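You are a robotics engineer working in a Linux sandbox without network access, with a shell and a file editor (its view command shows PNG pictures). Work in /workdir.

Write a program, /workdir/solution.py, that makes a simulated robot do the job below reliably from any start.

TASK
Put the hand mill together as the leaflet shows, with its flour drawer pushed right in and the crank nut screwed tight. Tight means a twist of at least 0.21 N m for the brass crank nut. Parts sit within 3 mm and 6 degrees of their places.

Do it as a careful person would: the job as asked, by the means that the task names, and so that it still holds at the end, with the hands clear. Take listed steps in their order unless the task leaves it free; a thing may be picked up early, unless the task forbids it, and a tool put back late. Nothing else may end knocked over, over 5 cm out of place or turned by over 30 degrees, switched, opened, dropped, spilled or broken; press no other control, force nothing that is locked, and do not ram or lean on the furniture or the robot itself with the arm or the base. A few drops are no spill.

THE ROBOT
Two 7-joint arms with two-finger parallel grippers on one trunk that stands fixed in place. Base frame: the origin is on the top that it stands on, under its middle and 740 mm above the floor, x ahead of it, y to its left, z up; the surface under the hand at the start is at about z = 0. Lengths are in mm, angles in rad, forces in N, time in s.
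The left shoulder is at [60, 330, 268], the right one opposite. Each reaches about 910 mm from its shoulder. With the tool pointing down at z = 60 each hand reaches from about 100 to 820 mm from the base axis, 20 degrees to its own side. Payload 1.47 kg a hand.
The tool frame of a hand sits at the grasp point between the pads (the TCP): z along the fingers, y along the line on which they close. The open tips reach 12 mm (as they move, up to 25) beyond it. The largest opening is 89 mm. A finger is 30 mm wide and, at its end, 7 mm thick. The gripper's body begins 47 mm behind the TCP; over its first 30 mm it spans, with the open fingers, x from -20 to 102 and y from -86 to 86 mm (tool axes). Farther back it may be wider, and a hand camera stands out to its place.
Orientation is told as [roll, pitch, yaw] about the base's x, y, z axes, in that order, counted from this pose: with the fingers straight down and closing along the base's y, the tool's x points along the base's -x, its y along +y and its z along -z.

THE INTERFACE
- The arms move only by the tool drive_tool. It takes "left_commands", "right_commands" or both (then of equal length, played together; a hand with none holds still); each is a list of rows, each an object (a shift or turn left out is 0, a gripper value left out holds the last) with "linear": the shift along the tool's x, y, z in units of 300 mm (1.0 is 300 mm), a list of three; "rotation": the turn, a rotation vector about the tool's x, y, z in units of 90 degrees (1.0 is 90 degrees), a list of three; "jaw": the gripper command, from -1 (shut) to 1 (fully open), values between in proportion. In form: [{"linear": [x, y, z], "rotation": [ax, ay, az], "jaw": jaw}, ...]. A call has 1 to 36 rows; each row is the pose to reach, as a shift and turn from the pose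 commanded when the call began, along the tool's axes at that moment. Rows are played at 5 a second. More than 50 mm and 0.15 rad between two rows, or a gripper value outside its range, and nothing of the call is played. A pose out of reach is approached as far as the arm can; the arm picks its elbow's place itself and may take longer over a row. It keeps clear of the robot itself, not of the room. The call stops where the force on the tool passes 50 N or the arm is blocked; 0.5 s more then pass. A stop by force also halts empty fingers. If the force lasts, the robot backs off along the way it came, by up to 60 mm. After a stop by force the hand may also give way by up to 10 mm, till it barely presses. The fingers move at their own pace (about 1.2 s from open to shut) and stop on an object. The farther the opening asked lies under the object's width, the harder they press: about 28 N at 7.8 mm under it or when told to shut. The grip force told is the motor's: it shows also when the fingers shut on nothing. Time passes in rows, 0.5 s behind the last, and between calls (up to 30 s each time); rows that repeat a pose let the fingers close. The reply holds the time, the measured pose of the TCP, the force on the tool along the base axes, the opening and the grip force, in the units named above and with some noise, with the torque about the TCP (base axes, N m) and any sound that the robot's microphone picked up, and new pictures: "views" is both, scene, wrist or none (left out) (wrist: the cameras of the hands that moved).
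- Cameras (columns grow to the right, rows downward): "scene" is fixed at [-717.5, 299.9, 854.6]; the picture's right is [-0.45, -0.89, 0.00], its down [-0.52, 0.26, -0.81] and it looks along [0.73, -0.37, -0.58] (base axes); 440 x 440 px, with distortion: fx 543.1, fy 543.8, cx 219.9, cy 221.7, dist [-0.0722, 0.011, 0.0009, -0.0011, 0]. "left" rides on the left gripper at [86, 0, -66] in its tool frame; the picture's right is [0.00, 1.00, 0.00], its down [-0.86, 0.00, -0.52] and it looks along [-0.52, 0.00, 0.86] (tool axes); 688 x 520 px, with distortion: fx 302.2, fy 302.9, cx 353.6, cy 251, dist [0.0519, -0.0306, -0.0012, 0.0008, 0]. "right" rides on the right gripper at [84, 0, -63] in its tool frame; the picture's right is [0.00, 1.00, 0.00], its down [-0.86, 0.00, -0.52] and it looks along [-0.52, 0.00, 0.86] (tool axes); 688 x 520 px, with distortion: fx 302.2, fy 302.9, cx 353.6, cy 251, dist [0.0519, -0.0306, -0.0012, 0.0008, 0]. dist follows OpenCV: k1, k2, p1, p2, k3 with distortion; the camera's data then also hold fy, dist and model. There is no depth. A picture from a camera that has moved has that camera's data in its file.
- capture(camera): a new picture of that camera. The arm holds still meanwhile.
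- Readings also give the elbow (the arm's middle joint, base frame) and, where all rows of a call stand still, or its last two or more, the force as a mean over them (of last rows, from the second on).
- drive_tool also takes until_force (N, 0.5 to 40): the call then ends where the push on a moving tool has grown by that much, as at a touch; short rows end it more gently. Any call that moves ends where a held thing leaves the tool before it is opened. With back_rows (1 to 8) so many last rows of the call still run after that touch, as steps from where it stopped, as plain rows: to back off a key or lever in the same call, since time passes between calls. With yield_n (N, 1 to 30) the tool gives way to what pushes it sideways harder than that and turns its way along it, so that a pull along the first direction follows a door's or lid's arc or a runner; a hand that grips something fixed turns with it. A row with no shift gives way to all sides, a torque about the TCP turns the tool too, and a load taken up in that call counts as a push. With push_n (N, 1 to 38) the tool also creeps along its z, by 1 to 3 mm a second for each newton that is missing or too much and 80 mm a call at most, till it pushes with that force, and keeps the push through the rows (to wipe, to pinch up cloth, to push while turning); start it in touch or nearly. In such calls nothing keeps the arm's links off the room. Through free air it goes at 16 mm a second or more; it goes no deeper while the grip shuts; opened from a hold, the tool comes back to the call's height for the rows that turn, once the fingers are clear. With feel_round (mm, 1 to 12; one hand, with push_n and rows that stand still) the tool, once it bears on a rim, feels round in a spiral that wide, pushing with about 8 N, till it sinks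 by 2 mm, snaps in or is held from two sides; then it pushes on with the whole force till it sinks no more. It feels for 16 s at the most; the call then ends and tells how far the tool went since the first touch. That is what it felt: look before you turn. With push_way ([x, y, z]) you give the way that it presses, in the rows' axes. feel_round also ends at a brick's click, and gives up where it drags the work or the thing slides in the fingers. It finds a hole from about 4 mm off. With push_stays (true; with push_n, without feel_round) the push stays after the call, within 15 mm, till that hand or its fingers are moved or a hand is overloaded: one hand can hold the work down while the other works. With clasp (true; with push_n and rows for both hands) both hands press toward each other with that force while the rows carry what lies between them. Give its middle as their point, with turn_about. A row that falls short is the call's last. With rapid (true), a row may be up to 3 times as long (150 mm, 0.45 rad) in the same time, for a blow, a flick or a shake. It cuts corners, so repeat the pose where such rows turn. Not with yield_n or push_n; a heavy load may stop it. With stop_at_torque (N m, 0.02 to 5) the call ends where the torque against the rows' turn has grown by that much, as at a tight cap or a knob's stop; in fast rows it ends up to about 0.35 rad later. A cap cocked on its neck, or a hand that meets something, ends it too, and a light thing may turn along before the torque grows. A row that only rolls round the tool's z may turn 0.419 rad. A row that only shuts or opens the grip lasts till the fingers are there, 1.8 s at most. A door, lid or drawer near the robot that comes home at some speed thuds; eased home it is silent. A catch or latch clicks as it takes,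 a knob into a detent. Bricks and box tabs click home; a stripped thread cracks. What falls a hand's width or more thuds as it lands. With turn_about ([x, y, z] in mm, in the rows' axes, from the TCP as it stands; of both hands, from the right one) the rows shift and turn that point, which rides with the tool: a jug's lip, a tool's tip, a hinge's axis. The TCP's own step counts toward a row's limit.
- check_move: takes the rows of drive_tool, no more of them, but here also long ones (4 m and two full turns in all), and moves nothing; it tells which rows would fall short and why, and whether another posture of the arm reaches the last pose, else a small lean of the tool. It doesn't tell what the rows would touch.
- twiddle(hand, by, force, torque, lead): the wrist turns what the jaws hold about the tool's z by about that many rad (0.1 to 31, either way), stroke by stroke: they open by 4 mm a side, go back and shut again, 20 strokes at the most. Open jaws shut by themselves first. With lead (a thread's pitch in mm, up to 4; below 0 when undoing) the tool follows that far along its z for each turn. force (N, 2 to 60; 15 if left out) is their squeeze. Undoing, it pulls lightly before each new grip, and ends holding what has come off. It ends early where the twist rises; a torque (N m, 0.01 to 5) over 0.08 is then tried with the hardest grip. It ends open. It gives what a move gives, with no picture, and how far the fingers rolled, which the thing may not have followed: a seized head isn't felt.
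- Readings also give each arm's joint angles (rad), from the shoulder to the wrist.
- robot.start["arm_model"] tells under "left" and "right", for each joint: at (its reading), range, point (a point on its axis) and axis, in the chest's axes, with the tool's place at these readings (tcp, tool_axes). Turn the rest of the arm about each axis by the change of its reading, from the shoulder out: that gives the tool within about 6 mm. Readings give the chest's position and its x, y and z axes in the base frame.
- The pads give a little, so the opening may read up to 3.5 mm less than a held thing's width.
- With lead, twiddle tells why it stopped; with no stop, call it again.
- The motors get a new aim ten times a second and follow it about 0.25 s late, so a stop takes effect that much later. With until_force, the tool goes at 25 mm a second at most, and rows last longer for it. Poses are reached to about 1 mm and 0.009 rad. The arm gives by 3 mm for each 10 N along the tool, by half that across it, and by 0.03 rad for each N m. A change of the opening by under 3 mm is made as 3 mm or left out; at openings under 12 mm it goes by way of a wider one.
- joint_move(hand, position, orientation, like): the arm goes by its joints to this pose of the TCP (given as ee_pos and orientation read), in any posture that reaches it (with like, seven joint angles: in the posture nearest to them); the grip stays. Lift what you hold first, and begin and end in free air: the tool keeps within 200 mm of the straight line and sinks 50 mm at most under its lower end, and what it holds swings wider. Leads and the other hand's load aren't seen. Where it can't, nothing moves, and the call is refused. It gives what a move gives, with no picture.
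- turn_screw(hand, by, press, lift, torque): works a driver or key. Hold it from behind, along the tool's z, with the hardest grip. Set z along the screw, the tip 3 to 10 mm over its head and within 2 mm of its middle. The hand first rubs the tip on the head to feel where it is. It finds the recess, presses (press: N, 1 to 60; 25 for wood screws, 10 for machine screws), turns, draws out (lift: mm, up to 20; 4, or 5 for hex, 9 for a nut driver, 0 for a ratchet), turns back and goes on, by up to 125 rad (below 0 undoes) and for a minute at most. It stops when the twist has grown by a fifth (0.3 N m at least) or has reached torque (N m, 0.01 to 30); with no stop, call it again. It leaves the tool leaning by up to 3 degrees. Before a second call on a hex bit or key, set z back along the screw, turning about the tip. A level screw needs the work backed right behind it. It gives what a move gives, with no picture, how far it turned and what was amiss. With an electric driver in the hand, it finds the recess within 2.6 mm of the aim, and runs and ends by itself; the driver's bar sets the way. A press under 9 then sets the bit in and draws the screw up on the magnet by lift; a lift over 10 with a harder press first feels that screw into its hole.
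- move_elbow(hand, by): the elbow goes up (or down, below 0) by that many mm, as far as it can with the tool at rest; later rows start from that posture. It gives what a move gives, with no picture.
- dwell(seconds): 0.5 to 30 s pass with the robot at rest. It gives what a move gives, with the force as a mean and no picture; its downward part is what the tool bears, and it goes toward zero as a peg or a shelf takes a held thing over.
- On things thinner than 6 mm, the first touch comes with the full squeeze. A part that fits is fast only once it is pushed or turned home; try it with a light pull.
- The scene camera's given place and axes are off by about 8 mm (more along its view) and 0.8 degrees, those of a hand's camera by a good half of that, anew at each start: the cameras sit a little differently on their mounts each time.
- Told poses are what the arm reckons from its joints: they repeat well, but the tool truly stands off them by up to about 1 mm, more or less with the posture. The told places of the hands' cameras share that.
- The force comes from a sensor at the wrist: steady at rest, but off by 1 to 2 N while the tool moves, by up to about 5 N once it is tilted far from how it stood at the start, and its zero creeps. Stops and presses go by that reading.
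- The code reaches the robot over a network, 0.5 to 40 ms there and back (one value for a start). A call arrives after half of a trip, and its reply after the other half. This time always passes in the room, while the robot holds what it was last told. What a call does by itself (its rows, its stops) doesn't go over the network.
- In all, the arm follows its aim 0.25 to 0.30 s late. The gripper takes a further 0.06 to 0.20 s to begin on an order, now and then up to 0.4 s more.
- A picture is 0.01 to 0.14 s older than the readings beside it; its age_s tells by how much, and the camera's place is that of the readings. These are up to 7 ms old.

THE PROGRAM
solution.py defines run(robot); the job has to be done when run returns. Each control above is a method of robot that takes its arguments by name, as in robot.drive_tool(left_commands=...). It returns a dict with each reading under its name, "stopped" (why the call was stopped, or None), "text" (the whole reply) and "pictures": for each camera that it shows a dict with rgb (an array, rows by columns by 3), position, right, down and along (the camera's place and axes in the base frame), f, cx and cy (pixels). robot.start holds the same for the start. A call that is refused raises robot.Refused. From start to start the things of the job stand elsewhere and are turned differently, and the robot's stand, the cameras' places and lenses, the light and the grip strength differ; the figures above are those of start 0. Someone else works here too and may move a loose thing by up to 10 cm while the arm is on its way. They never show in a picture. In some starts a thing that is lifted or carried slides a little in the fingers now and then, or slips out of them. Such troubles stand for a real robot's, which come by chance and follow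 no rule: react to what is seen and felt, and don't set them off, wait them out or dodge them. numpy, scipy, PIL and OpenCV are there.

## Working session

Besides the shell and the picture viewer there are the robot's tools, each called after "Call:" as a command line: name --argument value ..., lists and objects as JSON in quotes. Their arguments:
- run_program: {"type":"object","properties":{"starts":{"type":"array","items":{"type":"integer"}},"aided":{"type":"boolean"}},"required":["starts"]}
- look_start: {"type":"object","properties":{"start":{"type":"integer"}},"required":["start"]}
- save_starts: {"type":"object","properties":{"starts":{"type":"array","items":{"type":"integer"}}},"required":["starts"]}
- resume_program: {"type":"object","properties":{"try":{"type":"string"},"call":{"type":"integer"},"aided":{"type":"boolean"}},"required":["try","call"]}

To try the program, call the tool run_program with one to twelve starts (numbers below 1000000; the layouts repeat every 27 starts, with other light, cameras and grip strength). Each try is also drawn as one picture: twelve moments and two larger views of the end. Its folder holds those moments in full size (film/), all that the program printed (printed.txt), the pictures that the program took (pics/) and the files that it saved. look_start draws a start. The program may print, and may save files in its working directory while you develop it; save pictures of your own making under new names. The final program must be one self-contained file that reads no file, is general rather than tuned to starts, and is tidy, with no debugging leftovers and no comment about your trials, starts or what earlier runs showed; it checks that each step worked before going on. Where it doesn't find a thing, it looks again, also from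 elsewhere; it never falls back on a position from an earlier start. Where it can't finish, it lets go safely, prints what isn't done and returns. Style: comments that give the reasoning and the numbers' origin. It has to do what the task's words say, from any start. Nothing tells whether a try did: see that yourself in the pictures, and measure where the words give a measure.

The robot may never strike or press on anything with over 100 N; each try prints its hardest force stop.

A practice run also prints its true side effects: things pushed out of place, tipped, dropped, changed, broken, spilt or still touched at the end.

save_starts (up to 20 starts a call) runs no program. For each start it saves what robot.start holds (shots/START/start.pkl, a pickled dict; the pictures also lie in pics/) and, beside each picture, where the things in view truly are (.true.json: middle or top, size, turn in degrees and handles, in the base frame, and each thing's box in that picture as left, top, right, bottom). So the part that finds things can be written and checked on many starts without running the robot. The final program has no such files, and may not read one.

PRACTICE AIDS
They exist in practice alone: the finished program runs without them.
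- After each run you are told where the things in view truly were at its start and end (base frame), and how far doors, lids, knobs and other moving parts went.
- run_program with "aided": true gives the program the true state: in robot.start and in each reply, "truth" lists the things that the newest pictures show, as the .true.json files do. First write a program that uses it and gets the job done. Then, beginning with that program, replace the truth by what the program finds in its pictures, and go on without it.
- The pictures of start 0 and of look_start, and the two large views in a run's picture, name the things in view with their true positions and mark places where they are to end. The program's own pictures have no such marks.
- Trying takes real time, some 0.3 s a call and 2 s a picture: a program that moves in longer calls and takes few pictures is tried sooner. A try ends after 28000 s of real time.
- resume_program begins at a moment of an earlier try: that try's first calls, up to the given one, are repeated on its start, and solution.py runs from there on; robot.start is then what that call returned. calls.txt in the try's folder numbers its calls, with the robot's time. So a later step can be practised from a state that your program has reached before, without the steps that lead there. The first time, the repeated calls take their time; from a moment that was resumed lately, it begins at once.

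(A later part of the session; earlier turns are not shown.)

```bash
cd /workdir/dev; cat src/50_room.py
```

```text
# ---------------------------------------------------------------------------------------------
# The room: what is where
# ---------------------------------------------------------------------------------------------
LOOKOUT_HEIGHT = 335.0  # the open fingers then pass 58 mm over the tallest thing, the leaflet
CLOSE_LOOK = 140.0  # from that far over a part, a pixel is 0.75 mm
LOOKOUT_TURNS = np.radians([-135, -45, 45, 135])  # of the last joint: four pictures all round
LOOKOUTS = [(560, -150), (560, 150), (380, -520), (380, 520), (200, -130), (200, 130)]
FOUND = 0.5  # of a thing that is there, 0.7 to 1 of the marks agree
SURE = 0.7
GLIMPSED = 0.35  # enough where a thing was felt or seen a moment ago
# Large things first: they tell what they hide, and where nothing else can stand.
SEARCH_ORDER = ["leaflet", "base", "casing", "hopper", "holder", "cover", "drawer", "runner stone",
                "bed stone", "crank", "nut", "shaft"]


def moves(x=0, y=0, z=0, yaw=0, step=1.5, turn=0.03):
    """All moves up to so far either way, on a grid."""
    axes = [each * np.arange(-int(limit / each), int(limit / each) + 1)
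            for limit, each in zip((x, y, z, yaw), (step, step, step, turn))]
    return np.array([upright(*move) for move in product(*axes)])


def searches_for(thing, reach):
    """For a thing on the table that may be reach mm off."""
    if thing.name == "leaflet":
        return [moves(y=reach, yaw=0.13, step=2, turn=0.01), moves(x=150, step=2)]
    if thing.name.endswith("stone"):
        # Its outline does not tell how its square is turned.
        return [moves(reach, reach, step=reach / 8), moves(yaw=0.8)]
    return [moves(reach, reach, yaw=0.07 * bool(thing.symmetry), step=reach / 8, turn=0.07)]


class Room:
    def __init__(self, robot):
        self.robot = robot
        self.things = mill_things()
        self.arms = [Arm(name, robot, self) for name in ("right", "left")]
        self.last_arm = self.arms[0]
        pictures = robot.start["pictures"]
        self.overview = [arm.view_of(pictures[arm.name]) for arm in self.arms]
        self.scene = View(pictures["scene"], None, np.zeros(6), self.robot_spheres())
        self.been = np.zeros((0, 2))
        self.update_walls()
        # Till the things are found, anything up to the leaflet's height may stand anywhere.
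        self.unknown = [block(210, 1200, -900, 900, 0, 263)]

    def other(self, arm):
        return self.arms[arm is self.arms[0]]

    def robot_spheres(self):
        mast = np.array(beads(0, (0, 0, 25), (0, 0, 85), 60, 2) + beads(0, (-5, 0, 110), (-170, 0, 750), 30, 22))
        parts = [arm.spheres(arm.q, hand_spheres(arm.opening)) for arm in self.arms]
        parts.append((mast[:, 1:4], mast[:, 4]))
        return tuple(np.concatenate(arrays) for arrays in zip(*parts))

    def update_walls(self):
        """The wall stands behind the table, so it lies outside the convex hull of all the table
        that was seen and of the places where the arms were. A line is (nx, ny, d)."""
        self.table = seen_table(self.overview + [self.scene])
        self.table_edges = ConvexHull(self.table).equations
        self.been = np.r_[self.been, self.robot_spheres()[0][:, :2]]
        lines = ConvexHull(np.r_[self.table, self.been]).equations
        self.walls = lines[lines[:, 0] > 0.3]

    def standing(self, without=()):
        return [thing for thing in self.things.values()
                if thing.pose is not None and not thing.held and thing not in without]

    def standing_solids(self, without=()):
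        return [solid for thing in self.standing(without) for solid in placed(thing.pose, thing.solids)]

    def holder_of(self, thing):
        return next((arm for arm in self.arms if arm.load is thing), None)

    def pose_now(self, thing):
        return self.holder_of(thing).tool @ thing.in_hand if thing.held else thing.pose

    def place_of(self, thing):
        return self.pose_now(thing)[:3, 3]

    # --- Measuring ---------------------------------------------------------------------------

    def sighting(self, view, thing):
        others = self.standing_solids([thing])
        for arm in self.arms:
            if arm.load and arm.load is not thing:
                others += placed((view.tool if view.mount is arm.mount else arm.tool) @ arm.load.in_hand, arm.load.solids)
        return Sighting(view, thing, others)

    def sightings(self, views, thing):
        """The thing in the four nearest pictures that show enough of it."""
        views = sorted(views, key=lambda view: np.linalg.norm(view.pose[:3, 3] - self.place_of(thing)))
        sightings = (self.sighting(view, thing) for view in views)
        return list(islice((each for each in sightings if len(each.edges) >= 8), 4))

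    def measure(self, views, thing, searches=(), deviations=STANDING, about=np.eye(4), least=FOUND):
        """Fits a thing to pictures. Tells the share of its marks that agree; if too few do, it
        tells 0 and the thing stays where it was taken to be.

        searches: lists of moves; from each in turn the best is taken before a fit. These and the
        deviations that the fit may make count in the frame about, given in the thing's axes.
        """
        before, play = (thing.pose, thing.in_hand), {thing: play_of(deviations, about)}
        for search in searches:
            sightings, search = self.sightings(views, thing), about @ search @ inverse(about)
            if sightings:
                thing.move(search[sum(each.strength(each.pose @ search) for each in sightings).argmax()])
                fit(sightings, play, (3,))
        share = fit(self.sightings(views, thing), play, (3, 2))
        if share < least:
            thing.pose, thing.in_hand = before
        return share * (share >= least)

    def check(self, views, thing):
        """Measures a thing that should be within 8 mm of its pose; tells whether it is."""
        if thing.fallen:
            level = pose_of(thing.middle, thing.pose[:3, :3].T)
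            return self.measure(views, thing, [moves(8, 8, yaw=0.07, step=1, turn=0.07)], LYING, level, GLIMPSED)
        return self.measure(views, thing, searches_for(thing, 8), STANDING if thing.on_table else PERCHED)

    def calibrate(self, rounds):
        """Fits both hands' cameras and all things to the pictures together."""
        things = [thing for thing in self.standing() if thing.name not in ("shaft", "leaflet")]
        fingers = [finger_sighting(views) for views in rounds]
        play = {thing: play_of(STANDING) for thing in things} | {each.thing: RIGID for each in fingers}
        for reaches in ((10, 7), (5, 4), (3, 2)):
            sightings = [self.sighting(view, thing) for view in self.overview for thing in things]
            fit(sightings + fingers, play, reaches, calibrate=True)
        for thing in things:
            thing.settle()

    # --- Finding -----------------------------------------------------------------------------

    def is_free(self, places):
        """Whether places lie on the table and beside all that is known to stand there."""
        feet = [drum(60, 0, 100, *arm.shoulder[:2]) for arm in self.arms]
        low = [(pose, size) for pose, size in MAST + feet + self.standing_solids() if pose[2, 3] - size[2] < 10]
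        on_table = (places[..., :2] @ self.table_edges[:, :2].T + self.table_edges[:, 2]).max(-1) < 20
        return on_table & (Solids(low).distance(places + [0, 0, 1]).min(-1) > 4)

    def chart(self, views, cell):
        return Chart(views, self.table.min(0), self.table.max(0), cell)

    def guesses(self, thing, chart):
        """(score, pose) from a thing's colours. The stones' squares are too small to tell so."""
        looks_round = thing.name.endswith("stone") or not thing.symmetry
        yaws = np.arange(1 if looks_round else 48 // thing.symmetry) * np.pi / 24
        thing.pose = None
        found = chart.guesses(thing, yaws, self.is_free, 10 if thing.name == "leaflet" else 4)
        return [(score, pose) for score, pose in found if score > 0.15]

    def locate(self, thing, chart, least):
        """Tries the guesses from a thing's colours against its edges, and keeps the best."""
        options = [(0, None)]
        for score, thing.pose in self.guesses(thing, chart):
            share = self.measure(chart.views, thing, searches_for(thing, 3 * chart.cell), least=least)
            options.append((score * share, thing.pose))
        thing.pose = max(options, key=first)[1]
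        if thing.pose is not None:
            thing.settle()

    def locate_all(self, things, views, least):
        """Tells which of the things are still missing."""
        fine, coarse = self.chart(views, 4), self.chart(views, 12)
        for thing in sorted(things, key=lambda thing: SEARCH_ORDER.index(thing.name)):
            if not thing.fallen:
                self.locate(thing, coarse if thing.name == "leaflet" else fine, least)
        return [thing for thing in things if thing.pose is None]

    def locate_fallen(self, thing, views):
        """Outlines tell roughly how a part may lie, its edges decide. Tells the share that agrees."""
        hunt, options = Hunt(thing, views, self.standing([thing])), [(-np.inf, 0, None)]
        deviations, middle = [3, 3, 3, 4 / thing.radius, 4 / thing.radius, 0.2], pose_of(thing.middle)
        for place in hunt.places():
            for thing.pose in hunt.poses_near(place):
                fit(self.sightings(views, thing), {thing: play_of(deviations, middle)}, (6, 4))
                share = self.measure(views, thing, [moves(z=3, yaw=0.8)] * (thing.symmetry == 4), deviations, middle, 0)
                # The marks for it, less those against it: upside down, the nut has just a few more.
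                marks = (2 * share - 1) * sum(len(each.edges) for each in self.sightings(views, thing))
                options.append((marks + 500 * hunt.scores(thing.pose[None])[0], share, thing.pose))
        _, share, thing.pose = max(options, key=first)
        return share

    def hunt(self, thing, views):
        """Looks for a part any way up, and makes sure from close by. Tells whether it was found."""
        fallen, thing.fallen = thing.fallen, True
        for look in range(4):
            share = self.locate_fallen(thing, views)
            if look and share > FOUND:
                if thing.name == "casing" and thing.pose[2, 2] < 0:
                    thing.move(upright(z=thing.height) @ DOWN)  # It is the same either way up.
                if thing.on_table:
                    thing.settle()
                return True
            if share < (0.4 if look else 0.25):
                break
            *place, height = carried(thing.pose, thing.middle)
            views = self.look_from(place, height + CLOSE_LOOK) or views
        thing.pose, thing.fallen = None, fallen
        return False

    def find(self, things, views, near=()):
        """Locates things; till all are found, the hands look from further places.

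        near: once parts have been handled, the places to look first. Parts may then lie any way up.
        """
        before, newest = {thing: thing.pose for thing in things}, views
        for thing in things:
            thing.pose = None
        lookouts = list(near) + sorted(LOOKOUTS, key=lambda place: cdist([place], near).min()) if near else LOOKOUTS
        for count, place in enumerate(lookouts + [None]):
            things = self.locate_all(things, views, SURE if count < 3 else FOUND)
            if near and newest:
                things = [thing for thing in things
                          if not (thing.name in UNDERSIDES and (thing.fallen or count) and self.hunt(thing, newest))]
            # The leaflet matters only as something in the way.
            if place is None or (all(thing.name == "leaflet" for thing in things) and count >= 2 * len(things)):
                break
            newest = self.look_from(place)
            views = views + newest
        for thing in things:
            thing.pose = before[thing]  # The arms still keep clear of where it was last seen.
        missing = [thing.name for thing in things if thing.name != "leaflet"]
        if missing:
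            raise Trouble("cannot find the " + ", ".join(missing))

    # --- Looking round -----------------------------------------------------------------------

    def go_to_lookout(self, arm, wanted, height=LOOKOUT_HEIGHT):
        """Takes the hand as near to a place over the table as it can turn all round there."""
        clearance = arm.clearance()
        places = np.concatenate([grid_points(np.arange(60, 700, 40.0), np.arange(-600, 601, 40.0), z).reshape(-1, 3)
                                 for z in np.arange(height, max(height + 60, LOOKOUT_HEIGHT + 30), 60)])
        for place in places[np.argsort(np.linalg.norm(places - [*wanted, height], axis=1))[:600]]:
            x, y, _ = place - arm.shoulder
            options = arm.postures(upright(*place, np.arctan2(y, x) + np.pi) @ DOWN)
            if len(options) and arm.strain(options).min() < 1:
                turning = np.tile(options[arm.strain(options).argmin()], (13, 1))
                turning[:, 6] = np.linspace(LOOKOUT_TURNS[0], LOOKOUT_TURNS[-1], 13)
                if clearance.of_postures(turning).min() > TRAVEL_SLACK:
                    return arm.try_travel(turning[0 if arm.q[6] < 0 else -1])
        return False

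    def look_round(self, arm):
        """Pictures from where the hand is, with the last joint turned as far round as there is room."""
        views, clearance = [], arm.clearance()
        for turn in LOOKOUT_TURNS[::1 if arm.q[6] < 0 else -1]:
            goal = np.r_[arm.q[:6], turn]
            if abs(arm.q[6] - turn) < 0.1 or (clearance.of_postures(np.linspace(arm.q, goal, 20)).min() > 5
                                              and arm.leg(arm.q, goal)):
                views.append(arm.look())
        return views or [arm.look()]

    def look_from(self, place, height=LOOKOUT_HEIGHT):
        """The pictures that the nearer free hand takes over a place, if it gets there."""
        arm = min(self.arms, key=lambda arm: (bool(arm.load), np.linalg.norm(arm.shoulder[:2] - place)))
        self.make_way_for(arm)
        return self.look_round(arm) if self.go_to_lookout(arm, place, height) else []

    def survey(self):
        for arm in sorted(self.arms, key=lambda arm: -arm.mirror * arm.tool[1, 3]):
            self.go_to_lookout(arm, (320, -230 * arm.mirror))
        rounds = [self.look_round(arm) for arm in self.arms]
        for views in rounds:
            calibrate_by_fingers(views)
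            self.overview += views
        self.update_walls()
        for arm in self.arms:
            self.choose_home(arm)
        # The fingers tell little about a camera's tilt; the plainest things, found by colour, do.
        chart = self.chart(self.overview, 5)
        for name in ("base", "casing", "drawer", "cover", "runner stone", "bed stone", "crank", "nut"):
            self.things[name].pose = max(self.guesses(self.things[name], chart), key=first, default=(0, None))[1]
        self.calibrate(rounds)
        shaft = self.things["shaft"]
        self.find([thing for thing in self.things.values() if thing is not shaft], self.overview)
        self.calibrate(rounds)
        shaft.pose = self.things["holder"].pose @ IN_HOLDER
        self.unknown = []

    def choose_home(self, arm):
        """The arm waits drawn in, high up and turned away from the middle of the table."""
        clearance = arm.clearance()
        for bearing in np.radians([90, 110, 70, 130, 50, 150, 30]) * -arm.mirror:
            place = arm.shoulder + rot_z(bearing) @ [290, 0, LOOKOUT_HEIGHT - arm.shoulder[2]]
            options = arm.postures(upright(*place, bearing + np.pi) @ DOWN)
            arm.home = options[arm.strain(options).argmin()]
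            if clearance.of_postures(arm.home[None])[0] > TRAVEL_SLACK:
                return
        arm.home = arm.q

    def make_way_for(self, arm):
        other = self.other(arm)
        if not other.load and not is_near(other.tool, other.tool_at(other.home), 10, 0.1):
            other.travel(other.home)


def finger_sighting(views):
    """The fingers are the one thing that stays dark in all pictures of a hand's camera."""
    view = copy.copy(views[0])
    view.smooth = np.max([each.smooth for each in views], axis=0)
    view.sight = np.full_like(view.sight, 1e4)
    return Sighting(view, open_fingers())


def calibrate_by_fingers(views):
    """A camera that sits 10 mm off sees the fingers 30 px off, so the fit begins at many places."""
    mount, results = views[0].mount, []
    for shift in product((0, -7, 7), (0, -7, 7), (0, -10, 10, -20, 20)):
        mount[:] = *shift, 0, 0, 0
        fingers = finger_sighting(views)
        share = fit([fingers], {fingers.thing: RIGID}, (25, 12, 6, 3), calibrate=True)
        results.append((share, mount.copy()))
        if share > 0.95:
            break
    mount[:] = max(results, key=first)[1]
    for view in views:
        view.draw_robot()
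```

```bash
cd /workdir/dev; cat src/55_plan.py src/57_right.py
```

```text
# ---------------------------------------------------------------------------------------------
# Choosing the hand and the grasp
# ---------------------------------------------------------------------------------------------
TURNS = 16  # how many ways round a round part the hand may take it
EASY = 3.5  # a plan that costs less keeps both postures well off the joints' ends
FINGER_HALF_WIDTH = 15.0
SIDES, ENDS = (4, 12), (0, 8)  # turns that close the fingers along a part's x, and along its y


class Grip:
    """A way to hold a part."""

    def __init__(self, width, opening, tips, lean, at=(0, 0), turns=range(TURNS), frame=np.eye(4)):
        """width: what the fingers close on; opening: theirs as they come; tips: their height over
        the part's foot; lean: the most that the hand may lean; turns: in 16ths of a circle; frame:
        that in which all this counts, in the part's axes."""
        self.width, self.opening, self.tips = width, opening, tips
        self.lean, self.at, self.turns, self.frame = lean, at, turns, frame
        self.release = min(opening, width + 9)

    def tool(self, turn, lean):
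        """The tool's pose in the part's axes. Leaning keeps the tips' lower corner at its height."""
        tips = upright(*self.at, self.tips + FINGER_HALF_WIDTH * abs(np.sin(lean)), 2 * np.pi * turn / TURNS)
        return self.frame @ tips @ DOWN @ pose_of(turn=rot_y(lean)) @ upright(z=-finger_reach(self.width))

    def leaves_clear(self, thing, lean, turn):
        """Whether the hand keeps off all of the part but what the fingers are meant to hold."""
        spheres, solids = hand_spheres(self.width), Solids(thing.solids)
        straight, leaning = (solids.distance(carried(self.tool(turn, each), spheres[:, :3])) - spheres[:, 3:]
                             for each in (0, lean))
        finger = spheres[:, 3] < 15
        beside = straight[finger].min(0) > 2.5
        return leaning[~finger].min() > 4 and leaning[finger][:, beside].min(initial=9) > 2.5


Plan = namedtuple("Plan", "cost arm grip grasp posture")


def equal_turns(count):
    return [upright(yaw=2 * np.pi * k / count) for k in range(count)]


def way_down(spot):
    return [raised(spot, 45), spot]


def way_along(tool):
    return [tool @ upright(z=-75), tool]


def pick_way(thing, grasp):
    """The tool's poses from where it looks at a part down to where it holds it."""
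    tool = thing.pose @ grasp
    return way_along(tool) if thing.fallen else [raised(tool, max(110 - tool[2, 3], 60)), tool]


def joint_distance(a, b):
    return np.linalg.norm((a - b) * SWEEP) / 600


class Planner:
    def __init__(self, room):
        self.room = room
        self.failed = []  # tool poses of grasps that came to nothing

    def failures(self, tool):
        return sum(is_near(tool, failed, 15, 0.5) for failed in self.failed)

    def clearance(self, arm, opening, **options):
        """For an arm that works while the other one waits."""
        return Clearance(arm, opening, other_q=self.room.other(arm).home, **options)

    def to_place(self, arm, thing, grip, grasp, way):
        """(cost, posture) for taking a held part along a way, or None."""
        clearance = self.clearance(arm, grip.release, load=placed(inverse(grasp), thing.solids),
                                   skip=[thing.name], load_skip=["base", "crank", "holder"][:2 + (thing.name == "shaft")])
        return clearance.best_posture([pose @ grasp for pose in way])

    def carry(self, thing, grips, way, turns, suits=None):
        """The arm and grasp that suit both a part's place and the way it is to go, or None.

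        turns: those of the part that are equally good there. suits: a further test of the arm and
        its posture there. The hand leans only as far as it has to.
        """
        best = None
        for lean in np.arange(0, 1.1, 0.2):
            for arm, grip, signed in product(self.room.arms, grips, {lean, -lean}):
                if lean < grip.lean + 0.01:
                    plans = self.with_grip(arm, thing, grip, signed, way, turns, suits)
                    best = min(plans + [best] * bool(best), default=None, key=first)
            if best and best.cost < EASY:
                break
        return best

    def with_grip(self, arm, thing, grip, lean, way, turns, suits):
        clearance = self.clearance(arm, grip.opening, skip=[thing.name])
        plans, places = [], {}
        for turn in grip.turns:
            grasp = grip.tool(turn, lean)
            pick = grip.leaves_clear(thing, lean, turn) and clearance.best_posture(pick_way(thing, grasp))
            failures = self.failures(thing.pose @ grasp)
            for k, turned in enumerate(turns if pick else []):
                # With an upright round part, only the hand's own turn matters.
                key = (turn, k) if thing.symmetry == 1 else (turn + k * TURNS // len(turns)) % TURNS
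                if key not in places:
                    place = self.to_place(arm, thing, grip, grasp, [pose @ turned for pose in way])
                    places[key] = place if place and (not suits or suits(arm, place[1])) else None
                if places[key]:
                    cost = pick[0] + places[key][0] + 0.5 * joint_distance(pick[1], places[key][1])
                    plans.append(Plan(cost + 1.5 * abs(lean) + 2 * failures, arm, grip, grasp, pick[1]))
        return plans

    def free_spots(self, thing, keep_off=()):
        """Poses at which a part could stand, with room for the fingers round it: first those that
        are near it and lie well for both arms. keep_off: points to stay 170 mm away from."""
        places = grid_points(np.arange(140, 660, 30.0), np.arange(-560, 561, 30.0), 0).reshape(-1, 3)
        radius = np.linalg.norm(outline_points(thing.solids)[:, :2], axis=1).max()
        gap = Solids(MAST + self.room.standing_solids([thing])).distance(places + [0, 0, 8]).min(1) - radius
        edges = self.room.table_edges
        free = (gap > 22) & ((places[:, :2] @ edges[:, :2].T + edges[:, 2]).max(1) < -radius - 30)
        for point in keep_off:
            free &= np.linalg.norm(places[:, :2] - point[:2], axis=1) > 170
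        reach = np.array([np.linalg.norm(places[:, :2] - arm.shoulder[:2], axis=1) for arm in self.room.arms])
        free &= reach.min(0) > 200
        cost = (np.maximum(np.abs(reach - 420) - 130, 0).sum(0) + 2 * np.maximum(50 - gap, 0)
                + 0.3 * np.linalg.norm(places - self.room.place_of(thing), axis=1))
        spots = []
        for place in places[free][np.argsort(cost[free])]:
            if all(np.linalg.norm(place - spot) > 70 for spot in spots):
                spots.append(place)
        yaws = np.arange(4) * np.pi / 2 + 0.4 if thing.symmetry == 1 else [0.0]
        return [upright(*spot, yaw) for spot in spots[:8] for yaw in yaws]

    def crank_stop(self, helper, axis, other_q):
        """(cost, posture, way, bearing) for a hand to lay its shut fingers into the path of the crank's
        knob, or None. It comes from the side, under the other hand, which turns above the nut."""
        clearance = Clearance(helper, 0, skip=["crank", "nut"], other_q=other_q)
        x, y = helper.shoulder[:2] - axis[:2, 3]
        best = None
        for bearing in np.arctan2(y, x) + np.radians([0, 30, -30, 60, -60, 90, -90]):
            for dip in (0.0, 0.3):
                for roll in (np.pi, np.pi / 2, -np.pi / 2, 0):
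                    # The knob passes from 59 to 81 mm out and up to 46 mm over the crank's foot,
                    # the counterweight up to 13 mm.
                    tips = axis @ upright(yaw=bearing) @ pose_of((56, 0, 33), rot_y(-np.pi / 2 - dip) @ rot_z(roll))
                    way = [tips @ upright(z=-finger_reach(0) - back) for back in (60, 0)]
                    plan = clearance.best_posture(way)
                    if plan and (best is None or plan[0] < best[0]):
                        best = (*plan, way, bearing)
            if best and best[0] < EASY / 2:
                break
        return best


# ---------------------------------------------------------------------------------------------
# A part that has fallen over: one hand takes it as it lies, the other takes it over from its top
# ---------------------------------------------------------------------------------------------
X, Y, Z = range(3)
# Where a part can be held: its width there, a point midway between the pads, and the axis along
# which they close. On a round part the same holds all round.
PINCHES = {
    "drawer": [(56, (0, y, 15), X) for y in (17, 55)] + [(78, (x, 31, 15), Y) for x in (22, -22)]
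              + [(30, (x, y, 15), Z) for x, y in ((26, 55), (-26, 55), (0, 68))],
    "bed stone": [(58, (0, 0, 12), Y), (24, (20, 0, 12), Z)],
    "runner stone": [(58, (0, 0, 12), Y), (24, (23, 0, 12), Z)],
    "casing": [(84, (0, 0, 33), Y), (66, (37, 0, 33), Z)],
    "cover": [(62, (0, 0, 3.5), Y), (84, (0, 0, 11), Y), (8, (37, 0, 11), Z)],
    "hopper": [(36, (0, 0, 7), Y)],
    "shaft": [(14.2, (0, 0, 70), Y)],
    "crank": [(16, (35, 0, 2.5), Y), (5, (35, 0, 2.5), Z), (35, (-55, 0, 7.5), Y), (15, (-55, 0, 7.5), Z),
              (25, (0, 0, 6), Y), (12, (0, 0, 6), Z), (22, (70, 0, 28), X), (22, (70, 0, 28), Y)],
    "nut": [(17.4, (0, 0, 2), Y), (29.5, (0, 0, 7.5), Y)]}


def swept_hand(grasp, shut, opening):
    """Centres and radii of the spheres of a hand as it holds, and as it comes or goes, open."""
    spheres = np.concatenate([hand_spheres(shut)] + [hand_spheres(opening) - [0, 0, back, 0] for back in (0, 20, 40, 60)])
    return carried(grasp, spheres[:, :3]), spheres[:, 3] + 3 * (spheres[:, 3] > 10)


def gaps_between(one, other):
    return cdist(one[0], other[0]) - one[1][:, None] - other[1]


def can_stand_up(thing, grip, grasp):
    """Whether the hand itself can put the part down upright. The shaft cannot stand."""
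    centres, radii = swept_hand(grasp, grip.width, grip.release)
    return thing.name != "shaft" and grasp[2, 2] < -np.cos(0.85) and (centres[:, 2] - radii).min() > 0.5


class Righting:
    def __init__(self, planner, thing, grips):
        """grips: for each arm, those with which it may take over, best first."""
        self.planner, self.room, self.thing = planner, planner.room, thing
        self.takes = {arm: [(0.4 * rank + 3 * abs(lean), grip, grip.tool(turn, lean),
                             swept_hand(grip.tool(turn, lean), grip.width, grip.opening))
                            for rank, grip in enumerate(grips[arm]) for turn, lean in product(grip.turns, (0, 0.2, -0.2))
                            if abs(lean) <= grip.lean and grip.leaves_clear(thing, lean, turn)] for arm in grips}

    def takes_from(self, giver, pinch, give):
        """(cost, grip, grasp) for which the second hand keeps off the first. Pads square a part
        one way only, so they should cross: the first pair then tells what the second cannot."""
        giving = swept_hand(give, pinch.width, pinch.release)
        return ((cost + 5 * abs(give[:3, 1] @ grasp[:3, 1]), grip, grasp)
                for cost, grip, grasp, taking in self.takes[self.room.other(giver)] if gaps_between(giving, taking).min() > 3.5)

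    def pinches(self):
        """(cost, grip, grasps) for each side from which a hand may come down on a pinch. The
        grasps begin with the one that has the pinch best inside the pads."""
        thing, found = self.thing, []
        level = np.arctan2(thing.pose[2, 1], thing.pose[2, 0])
        spins = [np.eye(4)] if thing.symmetry == 1 else upright(yaw=level) @ equal_turns(TURNS)
        offsets = sorted(product((0, 7, -7, 12, -12), (12, 8, 5, 2)), key=lambda offset: abs(offset[0]) - offset[1])
        for width, point, axis in PINCHES[thing.name]:
            grip = Grip(width, min(width + 20, OPEN), 0, 0)
            for spin, angle, flip in product(spins, np.arange(24) * np.pi / 12, (0, np.pi)):
                frame = spin @ pose_of(point, np.roll(np.eye(3), axis - Y, 0) @ rot_y(angle) @ rot_z(flip))
                _, roll, down = (thing.pose @ frame)[2, :3]
                if down < -0.5 and abs(roll) < 0.45:
                    lever = np.linalg.norm(frame[:3, 3] - thing.middle)
                    found.append((1.5 * tilt_of(thing.pose @ frame) + 2 * abs(roll) + lever / 50, grip,
                                  [frame @ upright(side, 0, depth - finger_reach(width)) for side, depth in offsets]))
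        return sorted(found, key=first)

    def fits(self, arm, grip, grasp):
        """Whether the hand keeps off the table and the rest of the part, and the part can then be stood up."""
        centres, radii = swept_hand(grasp, grip.width + 4, grip.opening)
        return ((Solids(self.thing.solids).distance(centres) - radii[:, None]).min() > 0.8
                and (carried(self.thing.pose, centres)[:, 2] - radii).min() > 1.5
                and (can_stand_up(self.thing, grip, grasp) or any(self.takes_from(arm, grip, grasp))))

    def plan(self):
        """For taking the part as it lies, or None."""
        thing, plans = self.thing, []
        for (cost, grip, grasps), arm in product(self.pinches(), self.room.arms):
            if len(plans) > 10:
                break
            rank, grasp = next(((k, each) for k, each in enumerate(grasps) if self.fits(arm, grip, each)), (0, None))
            clearance = self.planner.clearance(arm, grip.opening, skip=[thing.name])
            pick = grasp is not None and clearance.best_posture(pick_way(thing, grasp))
            if pick:
                total = cost + 0.05 * rank + pick[0] + 2 * self.planner.failures(thing.pose @ grasp)
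                plans.append(Plan(total, arm, grip, grasp, pick[1]))
        return min(plans, key=first, default=None)

    def meeting_places(self, giver):
        """(cost, the part's pose, grip, grasp) for random meetings before the chest that both arms reach."""
        give, taker, found = inverse(self.thing.in_hand), self.room.other(giver), []
        takes = sorted(self.takes_from(giver, giver.hold, give), key=first)[:8]
        for turn in Rotation.random(2500, giver.random).as_matrix() if takes else []:
            cost, grip, take = takes[giver.random.integers(len(takes))]
            pose = pose_of(giver.random.uniform([200, -220, 160], [540, 220, 480]), turn)
            tools = pose @ give, pose @ take
            # No hand points up much, and the arms do not cross.
            if max(tool[2, 2] for tool in tools) < 0.4 and (tools[0] - tools[1])[1, 2] * giver.shoulder[1] < 0:
                cost += sum(arm.strain(arm.postures(tool @ upright(z=-30))).min(initial=np.inf)
                            for arm, tool in zip((giver, taker), tools))
                # Should the part fall, then best from low down.
                found.append((cost + pose[2, 3] / 300, pose, grip, take))
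        return sorted(found, key=first)[:80]

    def meetings(self, giver):
        """(the giver's posture, the other arm's plan) for handing the held part over, best first."""
        thing, taker, give = self.thing, self.room.other(giver), inverse(self.thing.in_hand)
        loaded = self.planner.clearance(giver, giver.hold.release, load=placed(thing.in_hand, thing.solids))
        for cost, pose, grip, take in self.meeting_places(giver):
            giving = loaded.best_posture(way_along(pose @ give)[::-1])
            taking = giving and self.planner.clearance(taker, grip.opening, skip=[thing.name]).best_posture(way_along(pose @ take))
            if taking:
                gaps = gaps_between(giver.spheres(giving[1], hand_spheres(giver.opening)),
                                    taker.spheres(taker.posture_near(taking[1], pose @ take), hand_spheres(grip.opening)))
                if min(gaps[:len(LINKS)].min(), gaps[:, :len(LINKS)].min()) > 45:
                    yield giving[1], Plan(cost, taker, grip, take, taking[1])
```

```bash
cd /workdir/dev; sed -n 1,400p src/60_job.py
```

```text
# ---------------------------------------------------------------------------------------------
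# The job
# ---------------------------------------------------------------------------------------------
TOUCH = 5.0  # N: well over the sensor's error in motion, well under the 14 N at which parts slide
CREEP = 1.2  # mm a row; a stop then comes 1.5 mm late, which is 5 N more
SEATED = 3.0  # a part that catches on a rim stays 7 mm high at least
PITCH = 1.25  # of the nut's thread
NUT_DOWN = 239.5  # the height of its foot on the crank's hub
# Between the pads a part may slide and nod, but hardly move across them or turn otherwise.
IN_FINGERS = [2.5, 0.3, 5.0, 0.004, 0.06, 0.015]
IN_OTHER_FINGERS = [2.5, 1.5, 2.5, 0.008, 0.05, 0.015]  # each arm stands up to 1 mm off its readings


class Step:
    """A part that is lowered onto the mill's axis."""

    def __init__(self, name, grips, host, seat, entry, seats=TURNS, square=-np.inf):
        """host: the part that centres it. seat: its foot's height when home; entry: the height at
        which it may first touch. seats: how many turns of it fit. square: how deep a square goes
        into its socket."""
        self.name, self.grips, self.host = name, grips, host
        self.seat, self.entry, self.turns, self.square = seat, entry, equal_turns(seats), square

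    def way(self, host):
        """The part's poses in the base's axes, from where it hovers to where it is let go."""
        return [host @ upright(z=z) for z in (max(self.entry + 18, self.seat + 45), self.seat)]

    def is_on_rim(self, short):
        """For a part that has stopped so far over its seat."""
        return short > self.entry - self.seat - 2

    def is_on(self, pose):
        """Whether the part, at this pose in the base's axes, is on its seat. The crank rocks on its
        square by 5 degrees till the nut is down; the nut is on anywhere along its thread."""
        low = NUT_DOWN if self.name == "nut" else self.seat
        return (np.hypot(*pose[:2, 3]) < 6 and low - 4.5 < pose[2, 3] < self.seat + 4.5
                and pose[2, 2] > np.cos(0.15))


class DrawerStep(Step):
    HOME = upright(0, -70.2, 15)

    def way(self, host):
        """It is set on the apron, 3 mm short of the slot, and taken in as far as the fingers allow."""
        return [upright(0, -143, 65), upright(0, -143, self.seat), upright(0, -120, self.seat)]

    def is_on(self, pose):
        return is_near(pose, upright(0, np.clip(pose[1, 3], -134, -70), self.seat), 4.5, 0.1)


STEPS = [
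    DrawerStep("drawer", [Grip(56, 70, 8, 0.4, (0, y), SIDES) for y in (19, 29)], "base", 15, 15, 1),
    Step("bed stone", [Grip(58, 74, 10, 0.4)], "base", 62, 98, 4, 22),
    Step("runner stone", [Grip(58, 74, 3, 0.6)], "base", 86, 98),
    Step("casing", [Grip(84, OPEN, 32, 0.4)], "base", 62, 126),
    Step("cover", [Grip(54, 70, 16, 0.2)], "casing", 121, 128),
    Step("hopper", [Grip(22.4, 32, 38, 0.4)], "cover", 134, 148),
    Step("shaft", [Grip(14.2, 34, 100, 0.6)], "runner stone", 110, 194, 4, 16),
    Step("crank", [Grip(25, 40, 1.5, 0.2, turns=ENDS)], "shaft", 228, 254, 4, 11),
    Step("nut", [Grip(29.5, 44, 3, 0.0)], "shaft", 247, 254)]
ON_NUT = STEPS[-1].grips[0]

# Further grips, good enough for moving a part on the table.
SPARE_GRIPS = {
    "drawer": [Grip(4, 26, 10, 0.4, (x, 36), SIDES) for x in (26, -26)] + [Grip(4, 26, 10, 0.4, (0, 68), ENDS)],
    "cover": [Grip(84, OPEN, 2, 0.6)],
    "crank": [Grip(22, 40, 16, 0.6, (70, 0)), Grip(35, 50, 1.5, 0.6, (-55, 0), ENDS)],
    "nut": [Grip(29.5, 44, 2, 0.6)]}
# And those that leave room for another hand's fingers.
SPARING_GRIPS = {"drawer": [Grip(56, 70, 8, 0.4, (0, 55), SIDES)],
                 "nut": [Grip(29.5, 44, tips, 0.0) for tips in (8, 12.5)]}
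SHAFT_BY_FOOT = Grip(14.2, 34, -49, 0.2, frame=DOWN)


def turning(posture):
    """The postures of an arm whose hand turns all round."""
    postures = np.tile(posture, (13, 1))
    postures[:, 6] = np.linspace(-3, 3, 13)
    return postures


def turns_on_table(thing):
    return equal_turns(1 if thing.symmetry == 1 else TURNS)


class Job:
    def __init__(self, robot):
        self.room = Room(robot)
        self.planner = Planner(self.room)
        self.things = self.room.things
        self.mill = self.things["base"]  # it takes in each part that is home
        self.shaft = self.things["shaft"]
        self.fitted = {"base": np.eye(4)}  # the poses of those parts' tops, in the base's axes
        self.over_nut = None  # the posture from which the nut is worked

    # --- Planning ----------------------------------------------------------------------------

    def way_in(self, step):
        """The host tells where the mill's axis lies for a part, and how its square is turned."""
        top = self.fitted[step.host]
        return [self.mill.pose @ pose for pose in step.way(upright(*top[:2, 3], 0, yaw_of(top)))]

    def plan(self, step):
        thing = self.things[step.name]
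        suits = self.can_screw if step.name == "nut" else None
        plan = self.planner.carry(thing, step.grips, self.way_in(step), step.turns, suits)
        if thing.fallen and not (plan and plan.cost < 2 * EASY):
            return self.righting(step).plan() or plan
        return plan

    def righting(self, step):
        grips = dict.fromkeys(self.room.arms, step.grips + SPARING_GRIPS.get(step.name, []) + SPARE_GRIPS.get(step.name, []))
        if step.name == "shaft":
            # It goes straight on to the mill, so the arm that is farther off only holds it for the other.
            grips[max(grips, key=lambda arm: np.linalg.norm(arm.shoulder - self.mill.pose[:3, 3]))] = [SHAFT_BY_FOOT]
        return Righting(self.planner, self.things[step.name], grips)

    def plan_move(self, step, spot):
        thing = self.things[step.name]
        grips = step.grips + SPARE_GRIPS.get(step.name, [])
        return self.planner.carry(thing, grips, way_down(spot), turns_on_table(thing))

    def plan_if(self, step, poses):
        """The plan there would be if things stood at these poses, or (None) nowhere."""
        before = {thing: thing.pose for thing in poses}
        for thing, pose in poses.items():
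            thing.pose = pose
        plan = self.plan(step)
        for thing, pose in before.items():
            thing.pose = pose
        return plan

    def prepare(self, step, now):
        """Where the step has no easy plan now: (part, plan, spot) for moving one part on the table
        so that it gets one, or None. That part is a neighbour in the way, or the step's own."""
        thing = self.things[step.name]
        limit = now.cost - 1.5 if now else np.inf
        ends = [thing.pose[:3, 3], self.way_in(step)[1][:3, 3]]
        near = [each for each in STEPS[STEPS.index(step) + 1:] if each.name != "shaft"
                and cdist([self.things[each.name].pose[:3, 3]], ends).min() < 170]
        gone = {self.things[each.name]: None for each in near}

        def helps(poses):
            plan = self.plan_if(step, poses)
            return plan and plan.cost < limit

        if near and helps(gone):
            # Those that may stay are put back one by one; one of the rest is moved.
            for each in near:
                other = self.things[each.name]
                if helps({key: None for key in gone if key is not other}):
                    del gone[other]
                    continue
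                for spot in self.planner.free_spots(other, ends):
                    plan = self.plan_move(each, spot)
                    if plan:
                        return other, plan, spot
        for spot in self.planner.free_spots(thing, ends[1:] * (step.name == "drawer")) * (step.name != "shaft"):
            plan = helps({thing: spot}) and self.plan_move(step, spot)
            if plan:
                return thing, plan, spot
        return None

    def can_screw(self, arm, posture):
        tool = raised(arm.tool_at(posture), -50)
        clearance = self.planner.clearance(arm, 40, skip=["nut", "crank"])
        return len(arm.postures(tool)) and clearance.of_postures(turning(arm.posture_near(posture, tool))).min() > 0

    def spots_for(self, thing):
        """Where a held part may be put; if nowhere else, then back where it was taken from."""
        spots = [self.things["holder"].pose @ IN_HOLDER] if thing is self.shaft else self.planner.free_spots(thing)
        return spots + [thing.pose]

    # --- Taking and putting down -------------------------------------------------------------

    def measure_held(self, arm, view):
        """Parts slide down in the fingers, so the pose in the hand is measured before it matters."""
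        thing, pads = arm.load, arm.pads()
        slides = np.array([pose_of(-slide * arm.tool[2, :3] * [1, 0, 1]) for slide in np.arange(-5, 20, 0.5)])
        if thing is self.shaft and not thing.fallen:
            # It mirrors its surroundings and shows only its top, which tells nothing about a nod.
            self.room.measure([view], thing, [slides], [0.5, 0.3, 5, 0.003, 0.003, 0.003], pads)
        elif not self.room.measure([view], thing, [slides], IN_FINGERS, pads):
            shifts = product(range(-12, 13, 2), range(-6, 21, 2), np.arange(-0.4, 0.41, 0.08))
            wide = np.array([pose_of((x, 0, z), rot_y(nod)) for x, z, nod in shifts])
            self.room.measure([view], thing, [wide], IN_FINGERS, pads, SURE)

    def measure_standing(self, views, thing):
        """Measures a thing where it is taken to be, or tells that it is not there."""
        if not self.room.check(views, thing):
            raise Trouble(f"the {thing.name} is not where it was", thing)

    def is_in_holder(self, thing):
        return thing is self.shaft and not thing.fallen and apart(thing.pose, self.things["holder"].pose @ IN_HOLDER) < 5

    def measure_loose(self, view, thing):
        if self.is_in_holder(thing):
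            # The shaft is a poor mark for the camera, but its holder is a good one.
            holder = self.things["holder"]
            own = inverse(holder.pose) @ thing.pose
            self.measure_standing([view], holder)
            holder.settle()
            thing.pose = holder.pose @ own
        else:
            self.measure_standing([view], thing)
            if thing.on_table:
                thing.settle()

    def close_on(self, thing, plan, way):
        """Takes the open hand along its way to a part and shuts it; tells the part's pose in the hand."""
        arm, (above, tool) = plan.arm, way
        arm.go(above)
        if arm.straight(tool, 4, until_force=TOUCH):
            arm.grip(0)
            if abs(arm.opening - plan.grip.width) < 3.5:
                # Closing centres the part between the pads.
                return pose_of((inverse(arm.tool) @ tool)[:3, 3] * [1, 0, 1]) @ inverse(plan.grasp)
            arm.grip(plan.grip.opening)
        arm.go(above, 8)
        raise Trouble(f"the fingers did not get round the {thing.name}", thing)

    def pick(self, thing, plan):
        """Tells whether the part was taken; it is left if it stands otherwise than was planned for."""
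        arm, planned = plan.arm, thing.pose
        arm.hold = plan.grip
        self.planner.failed.append(planned @ plan.grasp)
        self.room.make_way_for(arm)
        arm.grip(plan.grip.opening)
        arm.travel(plan.posture)
        self.measure_loose(arm.look(), thing)
        if not is_near(thing.pose, planned, 8, 0.15):
            self.planner.failed.pop()
            return False
        way = pick_way(thing, plan.grasp)
        thing.in_hand, arm.load = self.close_on(thing, plan, way), thing
        arm.go(way[0], 8)
        self.measure_held(arm, arm.look())
        return True

    def hand_over(self, giver, step):
        thing, taker = giver.load, self.room.other(giver)
        self.room.make_way_for(giver)
        plan = next((plan for posture, plan in self.righting(step).meetings(giver) if giver.try_travel(posture)), None)
        if not plan:
            raise Trouble(f"the hands cannot meet to turn the {thing.name} over")
        self.measure_held(giver, giver.look())
        taker.hold = plan.grip
        taker.grip(plan.grip.opening)
        taker.travel(plan.posture)
        hover = taker.aim
        try:
            view = taker.look()
            view.tool = giver.tool  # The part rides on that tool.
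            self.room.measure([view], thing, [moves(3, 1, 3, step=1)], IN_OTHER_FINGERS, giver.pads())
            thing.in_hand = self.close_on(thing, plan, way_along(self.room.pose_now(thing) @ plan.grasp))
        except Trouble:
            taker.grip(plan.grip.opening)
            taker.go(hover, 8)
            taker.travel(taker.home)
            self.room.last_arm = giver
            raise
        giver.load, taker.load, thing.fallen = None, thing, plan.grip is SHAFT_BY_FOOT
        giver.grip(giver.hold.release)
        giver.go(way_along(giver.aim)[0], 8)
        giver.travel(giver.home)
        self.measure_held(taker, taker.look())
        if thing is not self.shaft:
            self.put_down(taker, self.spots_for(thing))

    def bring(self, arm, way, turns):
        """Takes the held part to the beginning of a way; tells how it is turned for that."""
        thing, options = arm.load, []
        for turned in turns:
            plan = self.planner.to_place(arm, thing, arm.hold, inverse(thing.in_hand), [pose @ turned for pose in way])
            if plan:
                options.append((plan[0] + 0.5 * joint_distance(arm.q, plan[1]), plan[1], turned))
        for _, posture, turned in sorted(options, key=first):
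            if (thing.name != "nut" or way[0][2, 3] < 100 or self.can_screw(arm, posture)) and arm.try_travel(posture):
                return turned
        return None

    def let_go(self, arm, rise):
        arm.unload()
        arm.grip(arm.hold.release)
        arm.go(raised(arm.aim, rise), 12)

    def put_down(self, arm, spots):
        """Stands the held part on the first of the spots that it can be brought to."""
        thing = arm.load
        for spot in spots:
            turned = self.bring(arm, way_down(spot), turns_on_table(thing))
            if turned is None:
                continue
            self.measure_held(arm, arm.look())
            tool = spot @ turned @ inverse(thing.in_hand)
            arm.go(raised(tool, 45))
            if arm.straight(raised(tool, 10), 4, until_force=TOUCH):
                arm.straight(raised(tool, -6), CREEP, until_force=TOUCH)
                self.let_go(arm, 45)
                thing.pose = spot @ turned
                if thing.on_table:
                    thing.settle()
                return
            arm.go(raised(tool, 45), 8)
        raise Trouble(f"there is no place to put the {thing.name} down")

    # --- Fitting -----------------------------------------------------------------------------

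    def take_in(self, thing):
        self.fitted[thing.name] = inverse(self.mill.pose) @ thing.pose @ upright(z=thing.height)
        self.mill.take_in(self.things.pop(thing.name))

    def measure_mill(self, view):
        self.measure_standing([view], self.mill)

    def measure_stud(self, view):
        """The shaft stands loose in its bush, so its threaded top is measured for itself."""
        shaft = self.shaft
        shaft.pose = self.mill.pose @ self.fitted["shaft"] @ upright(z=-shaft.height)
        if not self.room.measure([view], shaft, [moves(4, 4, step=1)], [3, 3, 0.3, 1e-4, 1e-4, 1e-4]):
            return False
        self.fitted["shaft"] = inverse(self.mill.pose) @ shaft.pose @ upright(z=shaft.height)
        return True

    def bring_to_mill(self, arm, step):
        turned = self.bring(arm, self.way_in(step), step.turns)
        if turned is None:
            raise Trouble(f"there is no free way for the {step.name}")
        return turned

    def take_aim(self, arm, step, turned):
        """Measures the part and its place in one picture; gives the tool's way from there."""
        above = arm.aim
        for aside in (25, -25, 35) if step.name == "crank" else (0, 20, -20):
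            # The crank's own bar hides the shaft from a camera straight over it.
            if aside:
                arm.go(above @ upright(y=aside))
            view = arm.look()
            self.measure_held(arm, view)
            self.measure_mill(view)
            if step.host != "shaft" or self.measure_stud(view):
                break
        return [pose @ turned @ inverse(arm.load.in_hand) for pose in self.way_in(step)]

    def lower(self, arm, step):
        """Lowers the part till it touches; tells by how much it then stays over its seat."""
        def short():
            return (arm.tool @ arm.load.in_hand)[2, 3] - self.mill.pose[2, 3] - step.seat

        arm.straight(raised(arm.aim, -short() - 4), CREEP, until_force=TOUCH)
        self.measure_held(arm, arm.look())
        print(step.name, "short", round(short(), 1), arm.force)
        return short()

    def coax(self, arm, step, short, sweep):
        """Helps on a part that has stopped short of its seat."""
        push = {"push_way": (arm.aim[:3, :3].T @ [0, 0, -1]).tolist()}
        if step.is_on_rim(short):
            arm.play([arm.aim] * 4, push_n=9, feel_round=4, **push)
            return
        if -8 < short - step.square < 3:
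            # Its square may be turned off the socket, and stand on it or in its chamfer.
            axis = upright(*self.room.place_of(arm.load))
            angles = sweep * np.sin(np.linspace(0, 2 * np.pi, 37)[1:])
            arm.play([axis @ upright(yaw=angle) @ inverse(axis) @ arm.aim for angle in angles], push_n=5, **push)
        # It may rub on one side of a close fit.
        arm.play([arm.aim] * 10, push_n=8, yield_n=2, **push)

    def lower_home(self, arm, step):
        """Brings the held part to its seat; where it catches, lifts it and takes aim anew."""
        turned, felt = self.bring_to_mill(arm, step), np.eye(4)
        for attempt in range(4):
            above, home = self.take_aim(arm, step, turned)
            aimed = (home @ arm.load.in_hand)[:2, 3]
            arm.go(felt @ raised(home, step.entry - step.seat + 4), 8)
            # On the rim, a second look comes before feeling round.
            last, short = np.inf if attempt else step.entry - step.seat, self.lower(arm, step)
            while SEATED < short < last - 2:
                # A sweep of 45 degrees either way finds any square; the base's would not turn along after.
                self.coax(arm, step, short, 0.8 if attempt and step.host != "base" else 0.12)
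                last, short = short, self.lower(arm, step)
            if short <= SEATED:
                return
            # The camera may be 2 mm off each time; a part that has entered tells where the axis is.
            felt = upright(*(self.room.place_of(arm.load)[:2] - aimed).clip(-3, 3) * (not step.is_on_rim(short)))
            arm.go(raised(arm.aim, above[2, 3] - arm.aim[2, 3]), 6)
        raise Trouble(f"the {step.name} does not go in")

    def fit_part(self, arm, step):
        thing = arm.load
        self.lower_home(arm, step)
        if step.name == "nut":
            arm.unload()
            self.spin_nut(arm, step.seat - NUT_DOWN)
            return
        self.let_go(arm, step.way(np.eye(4))[0][2, 3] - step.seat)
        view = arm.look()
        self.measure_mill(view)
```

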